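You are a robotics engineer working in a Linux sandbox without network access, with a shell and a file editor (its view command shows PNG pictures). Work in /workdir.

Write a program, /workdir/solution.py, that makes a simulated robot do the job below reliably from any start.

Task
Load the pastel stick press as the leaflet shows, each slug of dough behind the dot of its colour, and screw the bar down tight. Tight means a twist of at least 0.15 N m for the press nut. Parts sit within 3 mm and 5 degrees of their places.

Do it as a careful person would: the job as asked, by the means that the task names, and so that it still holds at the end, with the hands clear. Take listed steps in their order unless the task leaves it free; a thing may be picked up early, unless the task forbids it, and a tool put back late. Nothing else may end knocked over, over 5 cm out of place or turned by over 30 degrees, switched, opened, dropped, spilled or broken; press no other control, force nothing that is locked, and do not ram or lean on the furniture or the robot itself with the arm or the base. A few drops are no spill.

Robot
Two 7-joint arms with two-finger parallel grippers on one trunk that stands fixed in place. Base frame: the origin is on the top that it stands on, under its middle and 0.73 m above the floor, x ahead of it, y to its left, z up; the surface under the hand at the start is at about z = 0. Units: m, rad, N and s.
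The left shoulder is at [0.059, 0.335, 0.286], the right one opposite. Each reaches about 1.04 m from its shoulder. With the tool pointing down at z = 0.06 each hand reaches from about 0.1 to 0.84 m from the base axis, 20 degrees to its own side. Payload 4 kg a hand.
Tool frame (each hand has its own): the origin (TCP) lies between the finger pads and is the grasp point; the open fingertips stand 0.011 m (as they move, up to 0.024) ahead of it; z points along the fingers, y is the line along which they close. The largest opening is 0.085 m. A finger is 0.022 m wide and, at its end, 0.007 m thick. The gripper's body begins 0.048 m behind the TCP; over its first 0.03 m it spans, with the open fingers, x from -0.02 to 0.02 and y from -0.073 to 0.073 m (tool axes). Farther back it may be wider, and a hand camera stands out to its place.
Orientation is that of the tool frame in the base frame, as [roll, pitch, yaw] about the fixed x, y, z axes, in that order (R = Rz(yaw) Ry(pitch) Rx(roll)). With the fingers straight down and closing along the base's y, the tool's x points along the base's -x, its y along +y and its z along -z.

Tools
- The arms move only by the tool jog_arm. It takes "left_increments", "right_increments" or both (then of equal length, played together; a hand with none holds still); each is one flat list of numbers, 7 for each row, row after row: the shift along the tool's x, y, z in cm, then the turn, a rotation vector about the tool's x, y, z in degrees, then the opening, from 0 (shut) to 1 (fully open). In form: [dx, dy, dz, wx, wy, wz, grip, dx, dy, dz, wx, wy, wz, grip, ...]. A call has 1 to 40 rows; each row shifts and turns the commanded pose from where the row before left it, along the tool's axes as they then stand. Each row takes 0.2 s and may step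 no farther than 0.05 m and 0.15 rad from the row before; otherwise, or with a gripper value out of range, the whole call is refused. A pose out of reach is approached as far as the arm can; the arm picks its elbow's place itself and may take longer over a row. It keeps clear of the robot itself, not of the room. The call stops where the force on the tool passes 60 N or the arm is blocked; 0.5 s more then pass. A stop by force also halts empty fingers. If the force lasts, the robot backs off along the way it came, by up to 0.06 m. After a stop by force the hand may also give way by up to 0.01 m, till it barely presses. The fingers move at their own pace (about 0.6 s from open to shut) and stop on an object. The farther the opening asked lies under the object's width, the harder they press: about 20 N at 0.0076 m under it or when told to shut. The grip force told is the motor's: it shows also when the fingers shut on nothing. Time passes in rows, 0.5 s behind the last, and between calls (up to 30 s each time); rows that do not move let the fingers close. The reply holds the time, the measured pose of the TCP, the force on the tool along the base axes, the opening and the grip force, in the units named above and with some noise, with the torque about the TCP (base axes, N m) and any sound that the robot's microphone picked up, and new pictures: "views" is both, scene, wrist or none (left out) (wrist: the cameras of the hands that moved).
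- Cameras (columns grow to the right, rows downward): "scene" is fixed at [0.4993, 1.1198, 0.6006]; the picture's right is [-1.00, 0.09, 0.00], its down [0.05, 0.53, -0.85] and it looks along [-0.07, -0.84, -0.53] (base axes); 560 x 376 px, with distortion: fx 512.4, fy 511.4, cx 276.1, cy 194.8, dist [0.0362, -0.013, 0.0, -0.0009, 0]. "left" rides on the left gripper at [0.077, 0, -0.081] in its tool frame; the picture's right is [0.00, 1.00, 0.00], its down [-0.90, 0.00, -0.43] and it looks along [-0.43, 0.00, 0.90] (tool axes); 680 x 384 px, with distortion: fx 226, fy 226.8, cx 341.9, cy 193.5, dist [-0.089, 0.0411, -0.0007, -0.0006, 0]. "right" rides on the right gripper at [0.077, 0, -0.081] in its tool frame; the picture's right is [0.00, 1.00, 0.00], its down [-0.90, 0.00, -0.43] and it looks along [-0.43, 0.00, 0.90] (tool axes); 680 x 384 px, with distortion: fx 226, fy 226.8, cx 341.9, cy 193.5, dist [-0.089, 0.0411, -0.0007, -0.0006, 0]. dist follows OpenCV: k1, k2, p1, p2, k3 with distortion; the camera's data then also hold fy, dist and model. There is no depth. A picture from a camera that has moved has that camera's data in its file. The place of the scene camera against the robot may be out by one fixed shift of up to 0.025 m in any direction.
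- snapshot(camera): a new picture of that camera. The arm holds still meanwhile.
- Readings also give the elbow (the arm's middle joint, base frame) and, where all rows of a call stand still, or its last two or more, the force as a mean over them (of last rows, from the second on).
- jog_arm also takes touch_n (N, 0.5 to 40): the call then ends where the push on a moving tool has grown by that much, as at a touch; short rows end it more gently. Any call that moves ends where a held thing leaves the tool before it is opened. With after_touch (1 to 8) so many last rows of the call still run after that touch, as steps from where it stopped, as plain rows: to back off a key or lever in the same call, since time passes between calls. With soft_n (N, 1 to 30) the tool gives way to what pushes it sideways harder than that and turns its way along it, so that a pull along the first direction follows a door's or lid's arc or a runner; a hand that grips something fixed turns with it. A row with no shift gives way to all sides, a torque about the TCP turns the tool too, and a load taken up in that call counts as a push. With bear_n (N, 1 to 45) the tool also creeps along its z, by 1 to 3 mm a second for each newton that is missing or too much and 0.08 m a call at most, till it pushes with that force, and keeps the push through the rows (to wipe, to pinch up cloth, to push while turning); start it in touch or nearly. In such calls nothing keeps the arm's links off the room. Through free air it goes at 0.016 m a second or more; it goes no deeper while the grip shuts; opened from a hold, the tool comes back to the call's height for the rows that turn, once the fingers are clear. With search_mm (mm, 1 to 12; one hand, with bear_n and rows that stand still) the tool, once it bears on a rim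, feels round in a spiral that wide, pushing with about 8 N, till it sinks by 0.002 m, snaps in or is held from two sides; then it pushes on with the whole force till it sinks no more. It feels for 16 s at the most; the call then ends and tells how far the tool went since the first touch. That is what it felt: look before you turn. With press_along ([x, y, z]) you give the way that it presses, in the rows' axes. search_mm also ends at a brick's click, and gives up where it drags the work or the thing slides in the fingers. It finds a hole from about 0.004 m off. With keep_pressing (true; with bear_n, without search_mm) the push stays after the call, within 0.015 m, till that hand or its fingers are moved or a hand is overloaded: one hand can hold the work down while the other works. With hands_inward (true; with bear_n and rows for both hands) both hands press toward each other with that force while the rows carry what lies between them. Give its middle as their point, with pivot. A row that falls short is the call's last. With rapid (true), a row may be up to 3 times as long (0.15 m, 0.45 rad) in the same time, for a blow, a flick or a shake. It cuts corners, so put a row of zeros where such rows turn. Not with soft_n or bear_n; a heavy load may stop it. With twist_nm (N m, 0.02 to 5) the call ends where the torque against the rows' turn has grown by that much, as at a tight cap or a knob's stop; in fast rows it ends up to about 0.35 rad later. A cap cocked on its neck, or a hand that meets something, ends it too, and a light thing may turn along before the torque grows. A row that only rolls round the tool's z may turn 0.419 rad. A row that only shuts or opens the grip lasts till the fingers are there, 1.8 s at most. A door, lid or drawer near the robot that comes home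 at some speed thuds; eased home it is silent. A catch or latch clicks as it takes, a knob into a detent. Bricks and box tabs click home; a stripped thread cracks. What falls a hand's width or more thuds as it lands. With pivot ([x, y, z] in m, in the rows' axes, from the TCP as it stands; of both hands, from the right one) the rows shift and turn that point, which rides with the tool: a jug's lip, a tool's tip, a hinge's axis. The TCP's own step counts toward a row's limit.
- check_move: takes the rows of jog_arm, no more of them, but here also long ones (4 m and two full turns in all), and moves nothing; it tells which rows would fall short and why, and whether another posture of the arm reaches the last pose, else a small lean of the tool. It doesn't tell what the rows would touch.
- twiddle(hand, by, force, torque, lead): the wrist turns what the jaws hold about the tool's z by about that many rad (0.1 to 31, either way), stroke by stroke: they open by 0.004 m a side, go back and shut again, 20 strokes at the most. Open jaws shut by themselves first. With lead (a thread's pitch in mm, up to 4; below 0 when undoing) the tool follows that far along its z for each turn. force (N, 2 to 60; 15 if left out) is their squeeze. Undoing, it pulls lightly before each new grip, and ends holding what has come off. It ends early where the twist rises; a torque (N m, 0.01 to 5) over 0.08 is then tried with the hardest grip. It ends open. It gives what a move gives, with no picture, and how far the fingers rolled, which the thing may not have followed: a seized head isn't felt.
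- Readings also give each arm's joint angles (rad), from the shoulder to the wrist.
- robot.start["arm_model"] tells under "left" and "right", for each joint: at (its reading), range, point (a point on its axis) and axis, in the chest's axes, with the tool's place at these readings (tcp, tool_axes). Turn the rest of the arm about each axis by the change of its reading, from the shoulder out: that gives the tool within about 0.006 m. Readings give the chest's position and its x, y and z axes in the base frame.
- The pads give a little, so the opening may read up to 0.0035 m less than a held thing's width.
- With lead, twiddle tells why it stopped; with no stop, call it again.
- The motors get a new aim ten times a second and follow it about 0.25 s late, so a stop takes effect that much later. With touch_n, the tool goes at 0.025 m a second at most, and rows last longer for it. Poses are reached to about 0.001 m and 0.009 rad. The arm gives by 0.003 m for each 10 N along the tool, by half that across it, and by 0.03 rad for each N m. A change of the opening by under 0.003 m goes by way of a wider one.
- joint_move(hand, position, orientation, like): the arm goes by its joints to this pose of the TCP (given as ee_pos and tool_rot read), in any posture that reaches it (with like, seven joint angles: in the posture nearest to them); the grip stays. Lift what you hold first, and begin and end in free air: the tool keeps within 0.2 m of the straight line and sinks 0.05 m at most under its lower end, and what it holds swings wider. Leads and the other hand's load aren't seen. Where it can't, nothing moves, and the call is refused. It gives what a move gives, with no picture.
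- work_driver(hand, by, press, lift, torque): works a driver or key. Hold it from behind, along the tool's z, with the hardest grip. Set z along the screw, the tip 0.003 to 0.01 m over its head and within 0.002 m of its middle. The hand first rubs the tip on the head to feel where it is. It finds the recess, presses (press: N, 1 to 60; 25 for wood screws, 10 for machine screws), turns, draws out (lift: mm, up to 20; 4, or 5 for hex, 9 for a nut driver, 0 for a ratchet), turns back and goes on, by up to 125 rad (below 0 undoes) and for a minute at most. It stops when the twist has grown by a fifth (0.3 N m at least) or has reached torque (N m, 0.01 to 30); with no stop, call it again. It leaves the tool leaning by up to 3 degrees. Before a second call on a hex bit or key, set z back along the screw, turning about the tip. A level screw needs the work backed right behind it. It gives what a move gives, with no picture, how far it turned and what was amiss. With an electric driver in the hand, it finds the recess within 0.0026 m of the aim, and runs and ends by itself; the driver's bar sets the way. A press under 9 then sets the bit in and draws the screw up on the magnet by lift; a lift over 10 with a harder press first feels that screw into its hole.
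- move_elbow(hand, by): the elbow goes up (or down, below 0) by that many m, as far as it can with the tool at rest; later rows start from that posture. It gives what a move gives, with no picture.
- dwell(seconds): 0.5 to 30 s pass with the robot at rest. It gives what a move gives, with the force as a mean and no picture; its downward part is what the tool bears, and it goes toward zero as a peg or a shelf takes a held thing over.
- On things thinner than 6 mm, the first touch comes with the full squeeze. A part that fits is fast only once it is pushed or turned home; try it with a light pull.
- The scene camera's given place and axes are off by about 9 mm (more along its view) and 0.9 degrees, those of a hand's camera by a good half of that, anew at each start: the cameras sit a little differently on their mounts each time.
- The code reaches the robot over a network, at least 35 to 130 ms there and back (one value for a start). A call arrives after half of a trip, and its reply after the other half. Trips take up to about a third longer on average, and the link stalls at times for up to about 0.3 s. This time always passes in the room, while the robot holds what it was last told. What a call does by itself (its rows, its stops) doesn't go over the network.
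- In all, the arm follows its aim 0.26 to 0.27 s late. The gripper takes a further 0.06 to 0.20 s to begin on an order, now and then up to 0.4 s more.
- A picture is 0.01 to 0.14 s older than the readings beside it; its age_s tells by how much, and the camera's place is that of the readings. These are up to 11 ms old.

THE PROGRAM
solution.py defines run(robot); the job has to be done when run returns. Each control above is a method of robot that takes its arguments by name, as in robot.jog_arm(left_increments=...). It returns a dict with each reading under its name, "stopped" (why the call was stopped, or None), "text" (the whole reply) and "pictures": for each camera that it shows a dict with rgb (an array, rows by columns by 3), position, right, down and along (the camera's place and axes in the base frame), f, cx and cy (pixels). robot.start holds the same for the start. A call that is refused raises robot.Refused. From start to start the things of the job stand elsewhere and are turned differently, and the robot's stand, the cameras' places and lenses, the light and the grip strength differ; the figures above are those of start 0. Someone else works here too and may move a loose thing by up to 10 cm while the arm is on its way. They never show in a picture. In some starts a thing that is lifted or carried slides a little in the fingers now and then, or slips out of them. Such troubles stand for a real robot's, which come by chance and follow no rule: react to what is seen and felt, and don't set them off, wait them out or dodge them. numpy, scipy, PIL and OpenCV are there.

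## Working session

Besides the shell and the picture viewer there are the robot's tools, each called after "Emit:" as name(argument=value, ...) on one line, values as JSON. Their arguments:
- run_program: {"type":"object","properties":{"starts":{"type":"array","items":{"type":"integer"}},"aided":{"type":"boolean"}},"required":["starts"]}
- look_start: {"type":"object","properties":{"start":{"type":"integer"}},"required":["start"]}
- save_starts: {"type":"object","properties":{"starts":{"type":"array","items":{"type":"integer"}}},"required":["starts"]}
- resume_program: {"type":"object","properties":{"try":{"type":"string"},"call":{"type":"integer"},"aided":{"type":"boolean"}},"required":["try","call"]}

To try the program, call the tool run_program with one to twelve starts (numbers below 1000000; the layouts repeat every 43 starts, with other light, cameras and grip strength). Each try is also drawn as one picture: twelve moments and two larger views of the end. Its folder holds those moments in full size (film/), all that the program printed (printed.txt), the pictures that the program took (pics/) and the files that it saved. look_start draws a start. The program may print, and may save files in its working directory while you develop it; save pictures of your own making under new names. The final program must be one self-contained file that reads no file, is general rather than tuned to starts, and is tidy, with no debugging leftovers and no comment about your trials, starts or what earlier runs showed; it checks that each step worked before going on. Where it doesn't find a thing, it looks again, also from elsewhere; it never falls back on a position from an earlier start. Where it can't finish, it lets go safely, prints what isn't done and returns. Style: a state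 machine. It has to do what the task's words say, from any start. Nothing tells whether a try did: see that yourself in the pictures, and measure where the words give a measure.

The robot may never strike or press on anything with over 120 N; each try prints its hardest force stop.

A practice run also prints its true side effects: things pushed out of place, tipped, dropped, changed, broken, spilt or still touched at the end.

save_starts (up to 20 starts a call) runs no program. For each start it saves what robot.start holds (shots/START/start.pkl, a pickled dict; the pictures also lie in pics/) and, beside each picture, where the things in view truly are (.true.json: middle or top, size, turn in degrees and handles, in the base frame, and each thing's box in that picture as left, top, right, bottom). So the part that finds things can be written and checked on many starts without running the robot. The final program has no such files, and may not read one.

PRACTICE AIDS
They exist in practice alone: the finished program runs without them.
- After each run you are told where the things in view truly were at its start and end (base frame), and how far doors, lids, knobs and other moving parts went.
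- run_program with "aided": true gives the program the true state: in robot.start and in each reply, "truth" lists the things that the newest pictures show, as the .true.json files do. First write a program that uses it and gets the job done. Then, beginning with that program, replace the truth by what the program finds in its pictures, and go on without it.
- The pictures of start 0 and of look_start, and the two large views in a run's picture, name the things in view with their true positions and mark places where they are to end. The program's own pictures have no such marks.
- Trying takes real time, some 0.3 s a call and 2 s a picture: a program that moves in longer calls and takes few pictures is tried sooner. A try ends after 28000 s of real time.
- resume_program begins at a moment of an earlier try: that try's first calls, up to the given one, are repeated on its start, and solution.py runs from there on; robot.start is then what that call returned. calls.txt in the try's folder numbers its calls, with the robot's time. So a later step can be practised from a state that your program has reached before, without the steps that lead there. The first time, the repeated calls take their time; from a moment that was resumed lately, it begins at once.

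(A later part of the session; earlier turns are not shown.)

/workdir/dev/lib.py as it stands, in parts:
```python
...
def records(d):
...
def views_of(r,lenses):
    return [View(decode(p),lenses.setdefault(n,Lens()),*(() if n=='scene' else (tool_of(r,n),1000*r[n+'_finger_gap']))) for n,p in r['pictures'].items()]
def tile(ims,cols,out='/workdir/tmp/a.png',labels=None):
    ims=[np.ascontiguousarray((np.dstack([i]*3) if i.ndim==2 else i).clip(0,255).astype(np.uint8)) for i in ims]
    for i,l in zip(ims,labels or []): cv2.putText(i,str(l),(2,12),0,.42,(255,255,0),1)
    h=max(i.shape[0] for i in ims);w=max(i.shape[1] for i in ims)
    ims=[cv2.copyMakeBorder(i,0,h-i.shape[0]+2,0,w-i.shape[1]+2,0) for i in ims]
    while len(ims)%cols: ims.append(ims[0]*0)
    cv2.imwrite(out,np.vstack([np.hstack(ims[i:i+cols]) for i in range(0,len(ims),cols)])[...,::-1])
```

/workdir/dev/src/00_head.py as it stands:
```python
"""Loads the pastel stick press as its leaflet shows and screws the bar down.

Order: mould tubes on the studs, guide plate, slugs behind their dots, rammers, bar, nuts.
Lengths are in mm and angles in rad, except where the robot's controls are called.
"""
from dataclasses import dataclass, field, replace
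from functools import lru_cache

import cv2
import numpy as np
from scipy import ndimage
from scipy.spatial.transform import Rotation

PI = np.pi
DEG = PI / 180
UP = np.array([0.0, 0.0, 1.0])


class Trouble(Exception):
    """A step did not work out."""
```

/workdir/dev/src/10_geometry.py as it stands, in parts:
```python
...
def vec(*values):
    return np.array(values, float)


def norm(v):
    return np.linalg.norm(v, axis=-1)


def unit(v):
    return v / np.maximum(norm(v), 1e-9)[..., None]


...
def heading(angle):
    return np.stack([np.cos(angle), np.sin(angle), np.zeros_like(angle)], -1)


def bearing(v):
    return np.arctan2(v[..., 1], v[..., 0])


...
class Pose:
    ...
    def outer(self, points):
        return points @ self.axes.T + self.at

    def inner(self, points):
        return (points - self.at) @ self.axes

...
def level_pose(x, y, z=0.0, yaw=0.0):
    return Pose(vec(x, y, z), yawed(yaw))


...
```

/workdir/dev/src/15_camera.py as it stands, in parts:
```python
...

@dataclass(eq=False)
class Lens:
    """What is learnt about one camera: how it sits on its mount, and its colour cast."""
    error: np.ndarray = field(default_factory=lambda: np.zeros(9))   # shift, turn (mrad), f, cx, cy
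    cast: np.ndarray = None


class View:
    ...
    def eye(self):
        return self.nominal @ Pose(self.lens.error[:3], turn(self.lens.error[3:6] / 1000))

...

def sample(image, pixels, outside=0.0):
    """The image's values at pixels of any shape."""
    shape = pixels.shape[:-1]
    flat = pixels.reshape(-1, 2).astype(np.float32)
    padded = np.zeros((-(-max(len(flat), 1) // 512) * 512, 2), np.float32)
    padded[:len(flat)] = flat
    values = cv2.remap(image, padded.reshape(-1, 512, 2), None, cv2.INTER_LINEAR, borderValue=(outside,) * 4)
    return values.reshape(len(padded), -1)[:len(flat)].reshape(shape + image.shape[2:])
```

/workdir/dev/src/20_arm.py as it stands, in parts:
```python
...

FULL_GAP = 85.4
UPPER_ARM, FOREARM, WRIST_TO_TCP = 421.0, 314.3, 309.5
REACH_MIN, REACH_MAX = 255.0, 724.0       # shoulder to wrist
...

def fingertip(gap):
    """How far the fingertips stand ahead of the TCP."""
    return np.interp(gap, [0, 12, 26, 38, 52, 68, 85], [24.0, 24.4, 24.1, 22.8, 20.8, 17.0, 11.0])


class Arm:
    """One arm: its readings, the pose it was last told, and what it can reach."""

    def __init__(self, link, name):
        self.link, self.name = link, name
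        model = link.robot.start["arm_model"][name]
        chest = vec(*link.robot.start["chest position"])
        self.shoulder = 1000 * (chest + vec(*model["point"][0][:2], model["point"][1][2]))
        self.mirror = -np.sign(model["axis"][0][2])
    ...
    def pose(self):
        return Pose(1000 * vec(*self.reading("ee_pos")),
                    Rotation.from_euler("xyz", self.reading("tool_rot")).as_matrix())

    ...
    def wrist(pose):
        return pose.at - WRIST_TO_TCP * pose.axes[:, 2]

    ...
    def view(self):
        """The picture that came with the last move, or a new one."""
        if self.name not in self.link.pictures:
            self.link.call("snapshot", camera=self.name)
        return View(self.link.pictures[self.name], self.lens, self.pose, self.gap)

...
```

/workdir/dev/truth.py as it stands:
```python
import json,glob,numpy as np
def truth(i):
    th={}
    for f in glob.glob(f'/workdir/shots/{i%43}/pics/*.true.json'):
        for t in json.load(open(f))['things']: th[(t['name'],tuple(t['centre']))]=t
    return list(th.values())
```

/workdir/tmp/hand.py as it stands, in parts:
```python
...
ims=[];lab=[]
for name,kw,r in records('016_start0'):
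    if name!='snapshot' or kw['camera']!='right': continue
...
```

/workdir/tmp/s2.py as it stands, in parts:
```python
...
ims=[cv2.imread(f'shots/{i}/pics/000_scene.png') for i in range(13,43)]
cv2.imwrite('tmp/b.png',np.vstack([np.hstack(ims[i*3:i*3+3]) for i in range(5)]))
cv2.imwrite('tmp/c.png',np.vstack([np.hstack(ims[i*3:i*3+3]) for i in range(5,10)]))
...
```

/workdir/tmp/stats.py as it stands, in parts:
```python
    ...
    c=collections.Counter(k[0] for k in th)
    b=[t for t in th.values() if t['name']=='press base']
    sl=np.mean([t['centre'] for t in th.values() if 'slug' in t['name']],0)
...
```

```bash
cd /workdir; grep -h still runs/017_start44/log.txt; grep 'MOVED\|\[.* jog_arm\|REFUSED' runs/017*/log.txt | cut -c10-190; python3 - <<'E'
import glob,re,numpy as np
n=0
for f in sorted(glob.glob('runs/01[37]_*/log.txt')):
    for l in open(f):
        if l.startswith('# carry'):
            o=np.array(eval(l[l.index('['):l.index(']')+1]));n+=1
            if np.ptp(o[:,1:],axis=0).max()>=2: print(f[5:-8],l[8:].strip())
print(n)
E
```

```text
# still ['left']
start43/log.txt:# MOVED 122 340.5 rammer [232.  75.  22.] 0 11 hand [582. 520.  97.]
013_start13 mould tube [(70, -1, 0, 31, 0), (71, -2, 0, 32, 0), (72, -10, 58, 191, 94), (73, -37, 73, 193, 90), (74, 122, 53, 45, 0), (75, 121, 54, 30, 0)] 10.8 0.1
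013_start3 rammer [(39, 2, 0, 27, 0), (40, 2, -1, 27, 0), (41, 1, 0, 27, 0), (42, 1, 1, 27, 0), (43, 2, 0, 27, 0), (44, 1, 0, 27, 0)] 21.9 25.8
013_start36 pastel dough slug [(27, -2, 0, 28, 0), (28, -1, 1, 28, 0), (29, -2, 0, 28, 0), (30, -2, -1, 28, 0), (31, -1, 1, 28, 0), (32, -2, 0, 27, 0)] 14.1 37.8
013_start36 rammer [(105, -1, 0, 27, 0), (106, 0, 0, 27, 0), (107, -1, -1, 27, 0), (108, -1, 1, 27, 0), (109, -1, 0, 28, 0), (110, -1, 0, 27, 0)] 21.6 38.8
017_start24 rammer [(72, 0, 0, 28, 0), (73, -1, 0, 28, 0), (74, 0, -1, 27, 0), (75, -1, 0, 28, 0), (76, 0, 1, 28, 0), (77, 0, -1, 28, 0)] 21.5 28.0
017_start24 pastel dough slug [(105, 1, 0, 28, 1), (106, 0, 0, 28, 1), (107, 0, 0, 28, 1), (108, 0, 0, 30, 0), (109, 1, 0, 30, 0), (110, 1, 0, 30, 0)] 14.1 30.4
017_start25 pastel dough slug [(29, 0, -1, 28, 0), (30, 0, 1, 28, 0), (31, 0, 0, 28, 0), (32, 0, 0, 28, 0), (33, 0, 0, 28, 0), (34, 0, 0, 28, 0)] 14.4 30.4
017_start25 rammer [(85, 1, 1, 42, 83), (86, 1, 0, 206, 83), (87, -120, -137, 195, 0), (88, 1, 1, 207, 83), (89, 1, 1, 57, 83), (90, 1, 1, 41, 83)] 13.100000000000001 0.1
017_start43 pastel dough slug [(60, 1, 0, 27, 0), (61, 1, 0, 27, 0), (62, 0, 0, 27, 0), (63, 1, 0, 27, 0), (64, 1, 0, 26, 0), (65, 1, 0, 28, 0)] 14.5 20.8
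017_start43 pastel dough slug [(83, 1, 0, 28, 1), (84, 0, 0, 29, 0), (85, 0, 0, 30, 0), (86, 0, 0, 29, 0), (87, 0, 0, 29, 0), (88, 0, 0, 29, 0)] 13.799999999999999 21.1
017_start44 pastel dough slug [(74, 1, 0, 28, 0), (75, 1, 0, 28, 0), (76, 1, -1, 28, 0), (77, 0, 0, 28, 0), (78, 1, 0, 28, 0), (79, 1, 1, 28, 0)] 14.3 18.4
017_start48 rammer [(40, 0, 0, 28, 0), (41, 1, 0, 28, 0), (42, 0, -1, 28, 0), (43, 0, 1, 28, 0), (44, 1, 0, 29, 0), (45, 0, 0, 28, 0)] 21.3 28.9
017_start63 mould tube [(49, 1, 0, 30, 0), (50, 2, 0, 31, 0), (51, 1, 0, 30, 0), (52, 2, -1, 31, 0), (53, 1, 0, 30, 0), (54, 2, 1, 31, 0)] 22.599999999999998 32.8
017_start78 pastel dough slug [(62, 0, 0, 28, 0), (63, 1, 0, 28, 0), (64, 1, 0, 28, 0), (65, 2, 0, 28, 0), (66, 1, 0, 28, 0), (67, 1, 0, 28, 0)] 14.3 29.5
017_start78 mould tube [(95, 1, 0, 30, 0), (96, 1, 0, 30, 0), (97, 1, 0, 31, 0), (98, 0, 0, 30, 0), (99, 0, 0, 29, 0), (100, 0, 0, 31, 0)] 22.2 43.5
017_start82 rammer [(50, 0, 0, 27, 0), (51, 1, 0, 28, 0), (52, 1, 1, 27, 0), (53, 0, 0, 28, 0), (54, 1, -1, 27, 0), (55, 0, 0, 27, 0)] 21.1 29.4
119
```

```bash
cd /workdir
cat > dev/data.py <<'E'
from lib import *
SETS=[f'013_start{s}' for s in(2,3,11,13,16,36)]+[f'017_start{s}' for s in(44,50,61,63,25,82,24,48,58,75,78,43)]
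class D:
    def __init__(s,name):
        s.name=name;s.lenses={};s.all=[];log=open(f'/workdir/runs/{name}/log.txt').read().split('\n')
        nb,np_=[int([l for l in log if l.startswith(k)][0].split()[-1]) for k in('# base views','# parts')]
        for i,(n,kw,r) in enumerate(records(name)):
            if i==0:
                s.start=r;s.T=r['truth'];b=[t for t in s.T if 'base' in t['name']][0];s.B=level_pose(*(1000*vec(*b['centre'][:2])),0,b['yaw']*DEG);s.arm='left' if s.B.at[1]>0 else 'right'
            for c,v in zip(r['pictures'],views_of(r,s.lenses)): v.n=i;v.cam=c;v.truth=r.get('truth');s.all.append(v)
        s.first=[v for v in s.all if v.n==0];m=[v for v in s.all if v.cam==s.arm and v.n]
        s.survey=[v for v in m if v.n<=nb][:12];s.base=[v for v in m if nb<v.n<=np_];s.close=[v for v in m if v.n>np_]
    def true(s,k,T=None): return np.array([t['centre'] for t in T or s.T if k in t['name']])*1000
E
python3 - <<'E'
import sys;sys.path.insert(0,'dev')
from data import *
ims=[];lab=[]
for n in SETS:
    d=D(n)
    for v in d.close:
        t=d.true('tube',v.truth)
        if len(t) and norm((t-v.tool.at)[:,:2]).min()<6 and 100<v.tool.at[2]<111: ims.append(v.rgb[110:290,250:430]);lab.append(n[9:]+' '+str(v.n))
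tile([cv2.resize(i,None,fx=1.15,fy=1.15,interpolation=cv2.INTER_CUBIC) for i in ims[:36]],9,labels=lab)
E
```

```text
(no output)
```

View /workdir/tmp/a.png

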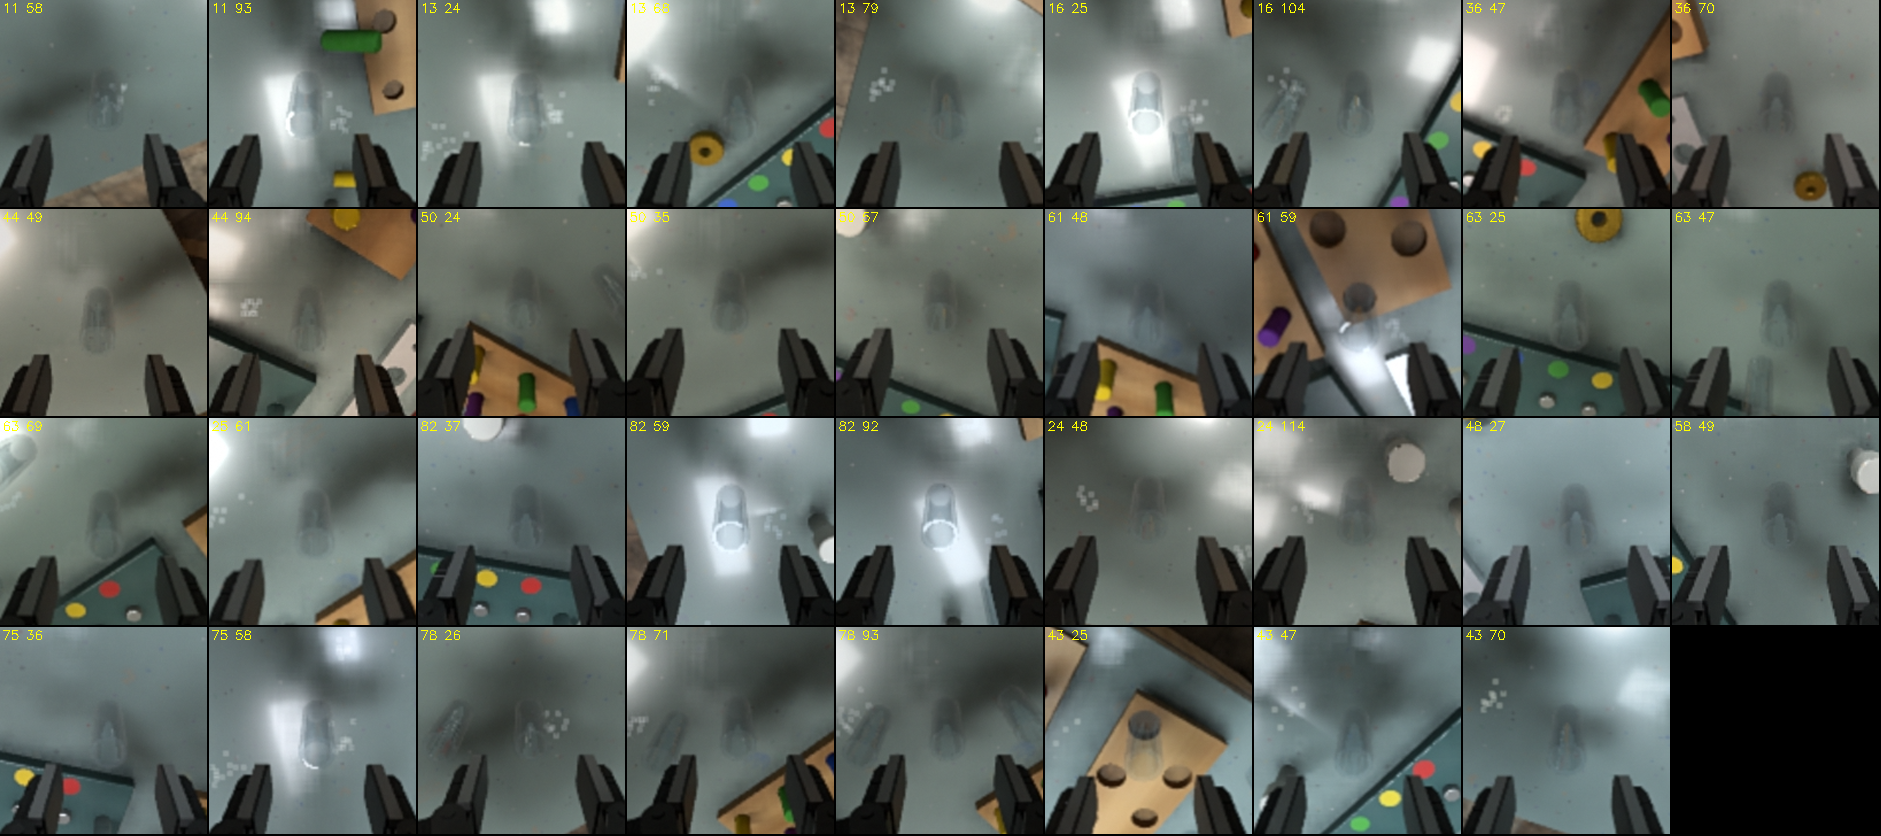

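```bash
cd /workdir; python3 - <<'E'
import sys;sys.path.insert(0,'dev')
from data import *
ims=[];A=[];B=[]
for n in SETS:
    d=D(n)
    for v in d.close:
        t=d.true('tube',v.truth)
        if len(t) and norm((t-v.tool.at)[:,:2]).min()<6 and 100<v.tool.at[2]<111:
            l=np.log(cv2.GaussianBlur(v.rgb.astype('f4'),(0,0),.8)+4);y=l.mean(-1);c=l[...,2]-l[...,0]
            f=lambda x,g:cv2.resize((128+g*(x-cv2.GaussianBlur(x,(0,0),8)))[160:245,305:380],None,fx=2,fy=2,interpolation=cv2.INTER_CUBIC)
            A.append(f(y,1000));B.append(f(c,2500))
ims=A[:12]+B[:12]+A[12:24]+B[12:24]+A[24:35]+A[:1]+B[24:35]
tile(ims,12)
E
```

```text
(no output)
```

View /workdir/tmp/a.png

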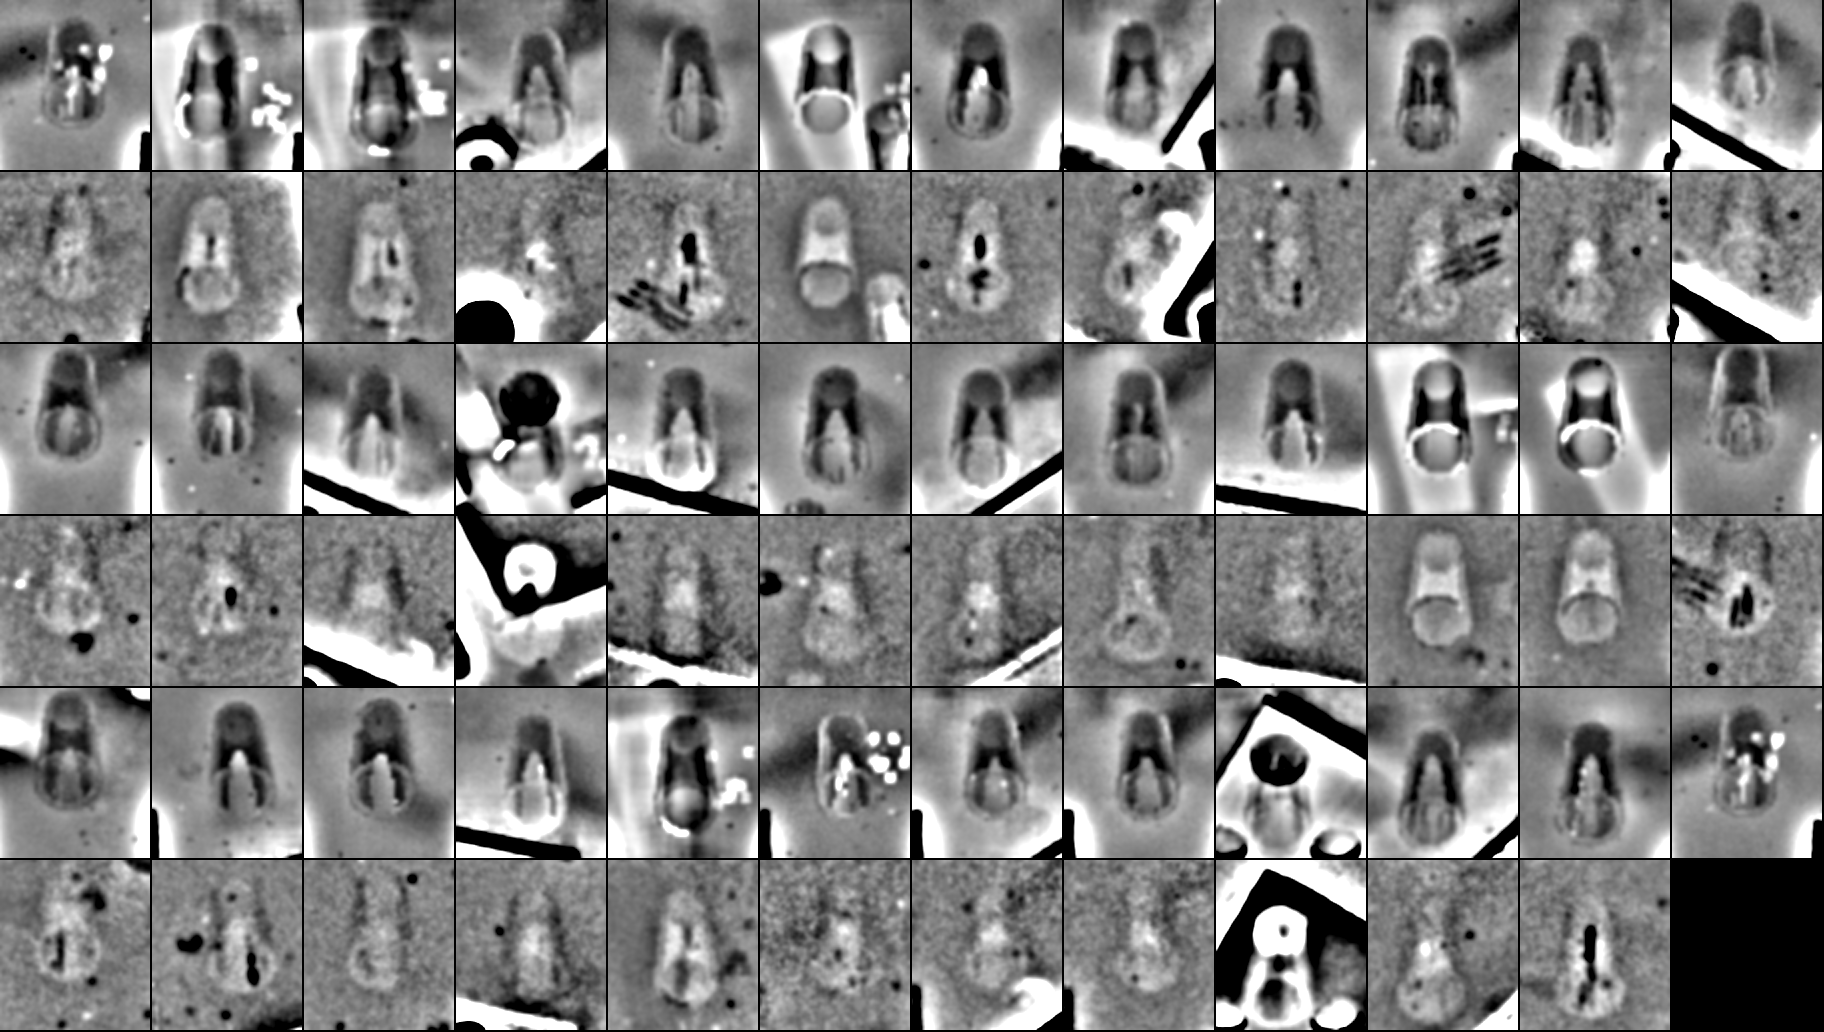

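```bash
cd /workdir
cat > dev/src/12_shapes.py <<'E'
# ---------------------------------------------------------------- the things and their shapes

def block(length, width, low, high, x=0.0, y=0.0):
    return x, y, length / 2, width / 2, 0.0, low, high


def rod(radius, low, high, x=0.0, y=0.0):
    return x, y, 0.0, 0.0, radius, low, high


def ring_edge(x, y, z, radius):
    angles = np.linspace(0, 2 * PI, 12 + 2 * int(radius / 1.5), endpoint=False)
    return np.c_[vec(x, y, z) + radius * heading(angles), heading(angles + PI / 2)]


def line_edge(a, b):
    count = int(np.clip(norm(b - a) / 4, 2, 36))
    shares = (np.arange(count)[:, None] + 0.5) / count
    return np.c_[a + shares * (b - a), np.tile(unit(b - a), (count, 1))]


class Shape:
    """Blocks and rods along the z axis, with rings (x, y, z, radius) for holes and marks."""

    def __init__(self, name, solids, rings=(), clear=False):
        self.name, self.solids, self.rings, self.clear = name, np.array(solids), rings, clear
        self.height = self.solids[:, 6].max()
        self.length, self.width = 2 * (self.solids[:, 2:4] + self.solids[:, 4:5]).max(0)
        self.round = not self.solids[:, 2].any()
        self.extent = norm(vec(self.length, self.width, self.height)) / 2

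    def distance(self, points):
        """From each point to the surface, below zero inside."""
        x, y, half_x, half_y, radius, low, high = self.solids.T
        dx, dy = np.abs(points[..., :1] - x) - half_x, np.abs(points[..., 1:2] - y) - half_y
        side = np.hypot(np.maximum(dx, 0), np.maximum(dy, 0)) + np.minimum(np.maximum(dx, dy), 0) - radius
        end = np.maximum(low - points[..., 2:], points[..., 2:] - high)
        return (np.hypot(np.maximum(side, 0), np.maximum(end, 0)) + np.minimum(np.maximum(side, end), 0)).min(-1)

    @cached_property
    def creases(self):
        edges = [ring_edge(*ring) for ring in self.rings]
        for x, y, half_x, half_y, radius, low, high in self.solids:
            for z in (low, high) if high - low > 5 else (high,):
                corners = vec(x, y, z) + np.array([(1, 1, 0), (-1, 1, 0), (-1, -1, 0), (1, -1, 0)]) * (half_x, half_y, 0)
                edges += [ring_edge(x, y, z, radius)] if radius else map(line_edge, corners, np.roll(corners, -1, 0))
        return np.vstack(edges)

    def edges(self, eye):
        """Points (first three columns) and directions of all creases, and of the rods' sides as seen from eye."""
        edges = [self.creases]
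        for x, y, _, _, radius, low, high in self.solids[self.solids[:, 4] > 0]:
            sight = eye - vec(x, y, eye[2])
            spread = np.arccos(radius / max(norm(sight), radius))
            for side, ends in ((-1, (high, low)), (1, (low, high))):
                foot = vec(x, y, 0) + radius * heading(bearing(sight) + side * spread)
                edges.append(line_edge(foot + UP * ends[0], foot + UP * ends[1]))
        return np.vstack(edges)

    @cached_property
    def balls(self):
        """Balls (x, y, z, radius) that roughly fill the shape."""
        spans = [np.linspace(4 - size / 2, size / 2 - 4, 1 + 2 * int(size / 14 + 0.5))
                 for size in (self.length, self.width, self.height)]
        points = np.stack(np.meshgrid(*spans), -1).reshape(-1, 3) + UP * self.height / 2
        depth = -self.distance(points)
        return np.c_[points, depth][depth > 0]


PITCH, POST_X, DOT_Y = 38.0, 112.0, -33.0
SLOTS = PITCH * np.arange(-2, 3)
POSTS = (-POST_X, POST_X)
DECK, STUD_TOP, COLLAR_TOP, POST_TOP = 16.0, 22.0, 46.0, 134.0
LEAFLET_LEAN = 25 * DEG

BASE = Shape("press base",
             [block(260, 90, 0, DECK)] + [rod(8, DECK, COLLAR_TOP, x) for x in POSTS]
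             + [rod(3.8, COLLAR_TOP, POST_TOP, x) for x in POSTS],
             [(x, DOT_Y, DECK + 0.2, 8.5) for x in SLOTS])
PLATE = Shape("guide plate", [block(256, 36, 0, 10)],
              [(x, 0, 10, 11.8) for x in SLOTS] + [(x, 0, 10, 4.6) for x in POSTS])
BAR = Shape("bar", [block(256, 26, 0, 14)], [(x, 0, 14, 4.6) for x in POSTS])
TUBE = Shape("tube", [rod(11.3, 0, 60)], [(0, 0, 60, 8.3)], clear=True)
SLUG = Shape("slug", [rod(7.4, 0, 40)])
RAMMER = Shape("rammer", [rod(7.4, 0, 28), rod(10.8, 28, 44)])
NUT = Shape("nut", [rod(14.8, 0, 12)], [(0, 0, 12, 4.6)])
LEAFLET = Shape("leaflet", [block(420, 297, -3, 0, y=148.5)])


@dataclass(eq=False)
class Thing:
    shape: Shape
    pose: Pose
    colour: str = ""
    score: float = 0.0

    def __str__(self):
        return f"{self.colour} {self.shape.name}".strip()

    @property
    def middle(self):
        return self.pose.outer(vec(*self.shape.solids[0, :2], self.shape.height / 2))

    @property
    def axis(self):
        return self.pose.axes[:, 2]

    @property
    def upright(self):
        return self.axis[2] > np.cos(10 * DEG)

    def distance(self, points):
        return self.shape.distance(self.pose.inner(points))

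    def hides(self, points, eye):
        """Which of the points it covers, seen from eye."""
        if self.shape.clear:
            return np.zeros(points.shape[:-1], bool)
        way, gone = unit(eye - points), 1.5
        for _ in range(14):
            room = self.distance(points + way * np.minimum(gone, norm(eye - points))[..., None])
            gone = gone + np.where(room < -0.05, 0, np.maximum(room, 0) + 1.0)
        return room < -0.05


FULL_GAP = 85.4


def fingertip(gap):
    """How far the fingertips stand ahead of the TCP."""
    return np.interp(gap, [0, 12, 26, 38, 52, 68, 85], [24.0, 24.4, 24.1, 22.8, 20.8, 17.0, 11.0])


@lru_cache(maxsize=None)
def hand_balls(gap):
    """Balls (x, y, z, radius) in the tool frame that fill the hand, from the fingertips to the wrist."""
    y, tip = gap / 2, fingertip(gap)
    knuckle = vec(59 + 5 * np.sin(gap / 30), -67 - 0.28 * gap, 9)
    finger = [(x, y + 3.7, tip - back, 3.7) for x in (-7.5, -2.5, 2.5, 7.5) for back in np.arange(3.7, 40, 6.5)]
    finger += [(x, y + out, tip - 1, 1) for x in (-10, -3.5, 3.5, 10) for out in (1, 6.5)]
    finger += [(x, y + 9.5, tip - back, 4) for x in (-4, 4) for back in np.arange(10, 42, 6)]
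    for share in np.linspace(0, 1, 5):
        finger += [(x, *(vec(y + 22, tip - 50, 9) * (1 - share) + share * knuckle)) for x in (-7, 7)]
        finger += [(x, *(vec(y + 8, tip - 47, 7) * (1 - share) + share * vec(13, -84, 7))) for x in (-13, 0, 13)]
    body = [(0, 0, -68, 18), (0, 22, -86, 21), (0, -22, -86, 21), (-40, 0, -102, 25), (80, 0, -101, 21), (52, 0, -115, 12)]
    body += [(0, 0, z, 45) for z in range(-135, -330, -35)] + [(60, side, -158, 27) for side in (-25, 0, 25)]
    return np.vstack([finger, np.array(finger) * (1, -1, 1, 1), body])


E
python3 - <<'E'
s=open('dev/src/20_arm.py').read()
s=s.replace("FULL_GAP = 85.4\n","")
a=s.index("def fingertip");b=s.index("class Arm")
s=s[:a]+s[b:]
open('dev/src/20_arm.py','w').write(s)
s=open('dev/src/00_head.py').read().replace("import lru_cache","import cached_property, lru_cache");open('dev/src/00_head.py','w').write(s)
s=open('dev/src/15_camera.py').read()
s=s.replace('''one camera: how it sits on its mount, and its colour cast."""''','''how a camera sits on its mount."""''').replace("    cast: np.ndarray = None\n","")
s=s.replace('''

def sample(''','''
    @cached_property
    def open(self):
        """1 where the picture shows the room, 0 at its border and where the hand's own fingers are."""
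        mask = np.zeros(self.rgb.shape[:2], np.float32)
        mask[3:-3, 3:-3] = 1
        if self.tool is not None:
            balls = hand_balls(round(self.gap))
            balls = balls[balls[:, 2] > -62]
            self.blot(mask, self.tool.outer(balls[:, :3]), balls[:, 3] + 1.5)
        return mask

    def blot(self, mask, centres, radii):
        sizes = radii * self.focal[0] / np.maximum(self.eye.inner(centres)[:, 2], 25)
        for pixel, size in zip(self.pixels(centres), sizes):
            cv2.circle(mask, tuple(np.rint(pixel).astype(int).tolist()), int(size + 1.5), 0, -1)

    @cached_property
    def tones(self):
        """Lightness, redness and blueness as logarithms, with the bench's own colour at BENCH_TONE."""
        red, green, blue = np.moveaxis(np.log(cv2.GaussianBlur(self.rgb.astype(np.float32), (0, 0), 0.7) + 8), -1, 0)
        tones = np.dstack([(red + green + blue) / 3, red - green, blue - green])
        plain = tones[::4, ::4][(self.open[::4, ::4] > 0) & (np.abs(tones[::4, ::4, 0] - 4.8) < 0.6)]
        if len(plain) > 100:
            greenest = plain[np.argsort(plain[:, 1])][len(plain) // 10:len(plain) // 3]
            tones -= np.median(greenest, 0) - BENCH_TONE
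        return tones

    @cached_property
    def grain(self):
        """The direction across the edge at each pixel, as cosine and sine of twice its angle, whatever the contrast."""
        level = np.log(cv2.GaussianBlur(self.rgb.astype(np.float32), (0, 0), 0.8) + 25)
        dx, dy = (cv2.Scharr(level, -1, *order, scale=1 / 32) for order in ((1, 0), (0, 1)))
        power = (dx * dx + dy * dy).mean(-1)
        floor = 3 * np.percentile(power[::3, ::3], 30) + 0.004 ** 2 + 0.25 * cv2.GaussianBlur(power, (0, 0), 2)
        return np.dstack([(dx * dx - dy * dy).mean(-1), 2 * (dx * dy).mean(-1)]) * (self.open / (power + floor))[..., None]

    def edge_match(self, points, directions):
        """For each point, from -1 to 1: how well the picture has an edge there along its direction."""
        pixels = self.pixels(points)
        dx, dy = np.moveaxis(unit(self.pixels(points + directions) - pixels), -1, 0)
        grain = sample(self.grain, pixels)
        return grain[..., 0] * (dy * dy - dx * dx) - grain[..., 1] * 2 * dx * dy, sample(self.open, pixels)


def sample(''')
s=s.replace("\n\n\n@dataclass(eq=False)\nclass Lens","\nBENCH_TONE = np.float32([0.0, -0.15, -0.02])\n\n\n@dataclass(eq=False)\nclass Lens")
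open('dev/src/15_camera.py','w').write(s)
E
cat > tmp/o.py <<'E'
import sys;sys.path.insert(0,'dev')
from data import *
ims=[]
for n in ('017_start75','017_start25','013_start36'):
    d=D(n);W=d.B.at;t=time.time()
    X,Y=np.meshgrid(np.arange(0,940,2.),np.arange(450,-450,-2.)+W[1]*.95)
    for z in(12,44):
        G=np.dstack([X,Y,0*X+z]);S=[];E=0;N=0
        for v in d.survey:
            p=v.pixels(G);ok=(sample(v.open,p)>.99)&(norm(G-v.eye.at)<750);S.append(np.where(ok[...,None],sample(v.tones,p),np.nan))
            if z==12:
                e=np.dstack([v.edge_match(G,heading(a))[0]-v.edge_match(G,heading(a+PI/2))[0] for a in(0,PI/4)])/2;E=E+e*ok[...,None];N=N+ok
        M=np.nan_to_num(np.nanmedian(S,0));g=M[...,0]-(M[...,1]+M[...,2])/3
        ims.append(150*np.exp(np.dstack([g+M[...,1],g,g+M[...,2]])))
        if z==12: ims.append(norm(E)/(N+1)*350)
    print(time.time()-t)
tile(ims,3)
o=[]
for name,kw,r in records('016_start0'):
    if name=='snapshot' and kw['camera']=='left':
        v=views_of(r,{})[0];im=(255*(v.rgb/255)**.6);im[cv2.Canny((v.open*255).astype('u1'),10,20)>0]=(255,0,0);o.append(im[200:,100:580])
tile(o[::2],3,'tmp/b.png')
E
python3 tmp/o.py 2>&1 | grep -v Warn
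```

```text
  M=np.nan_to_num(np.nanmedian(S,0));g=M[...,0]-(M[...,1]+M[...,2])/3
3.758897542953491
4.194350481033325
4.191999435424805
```

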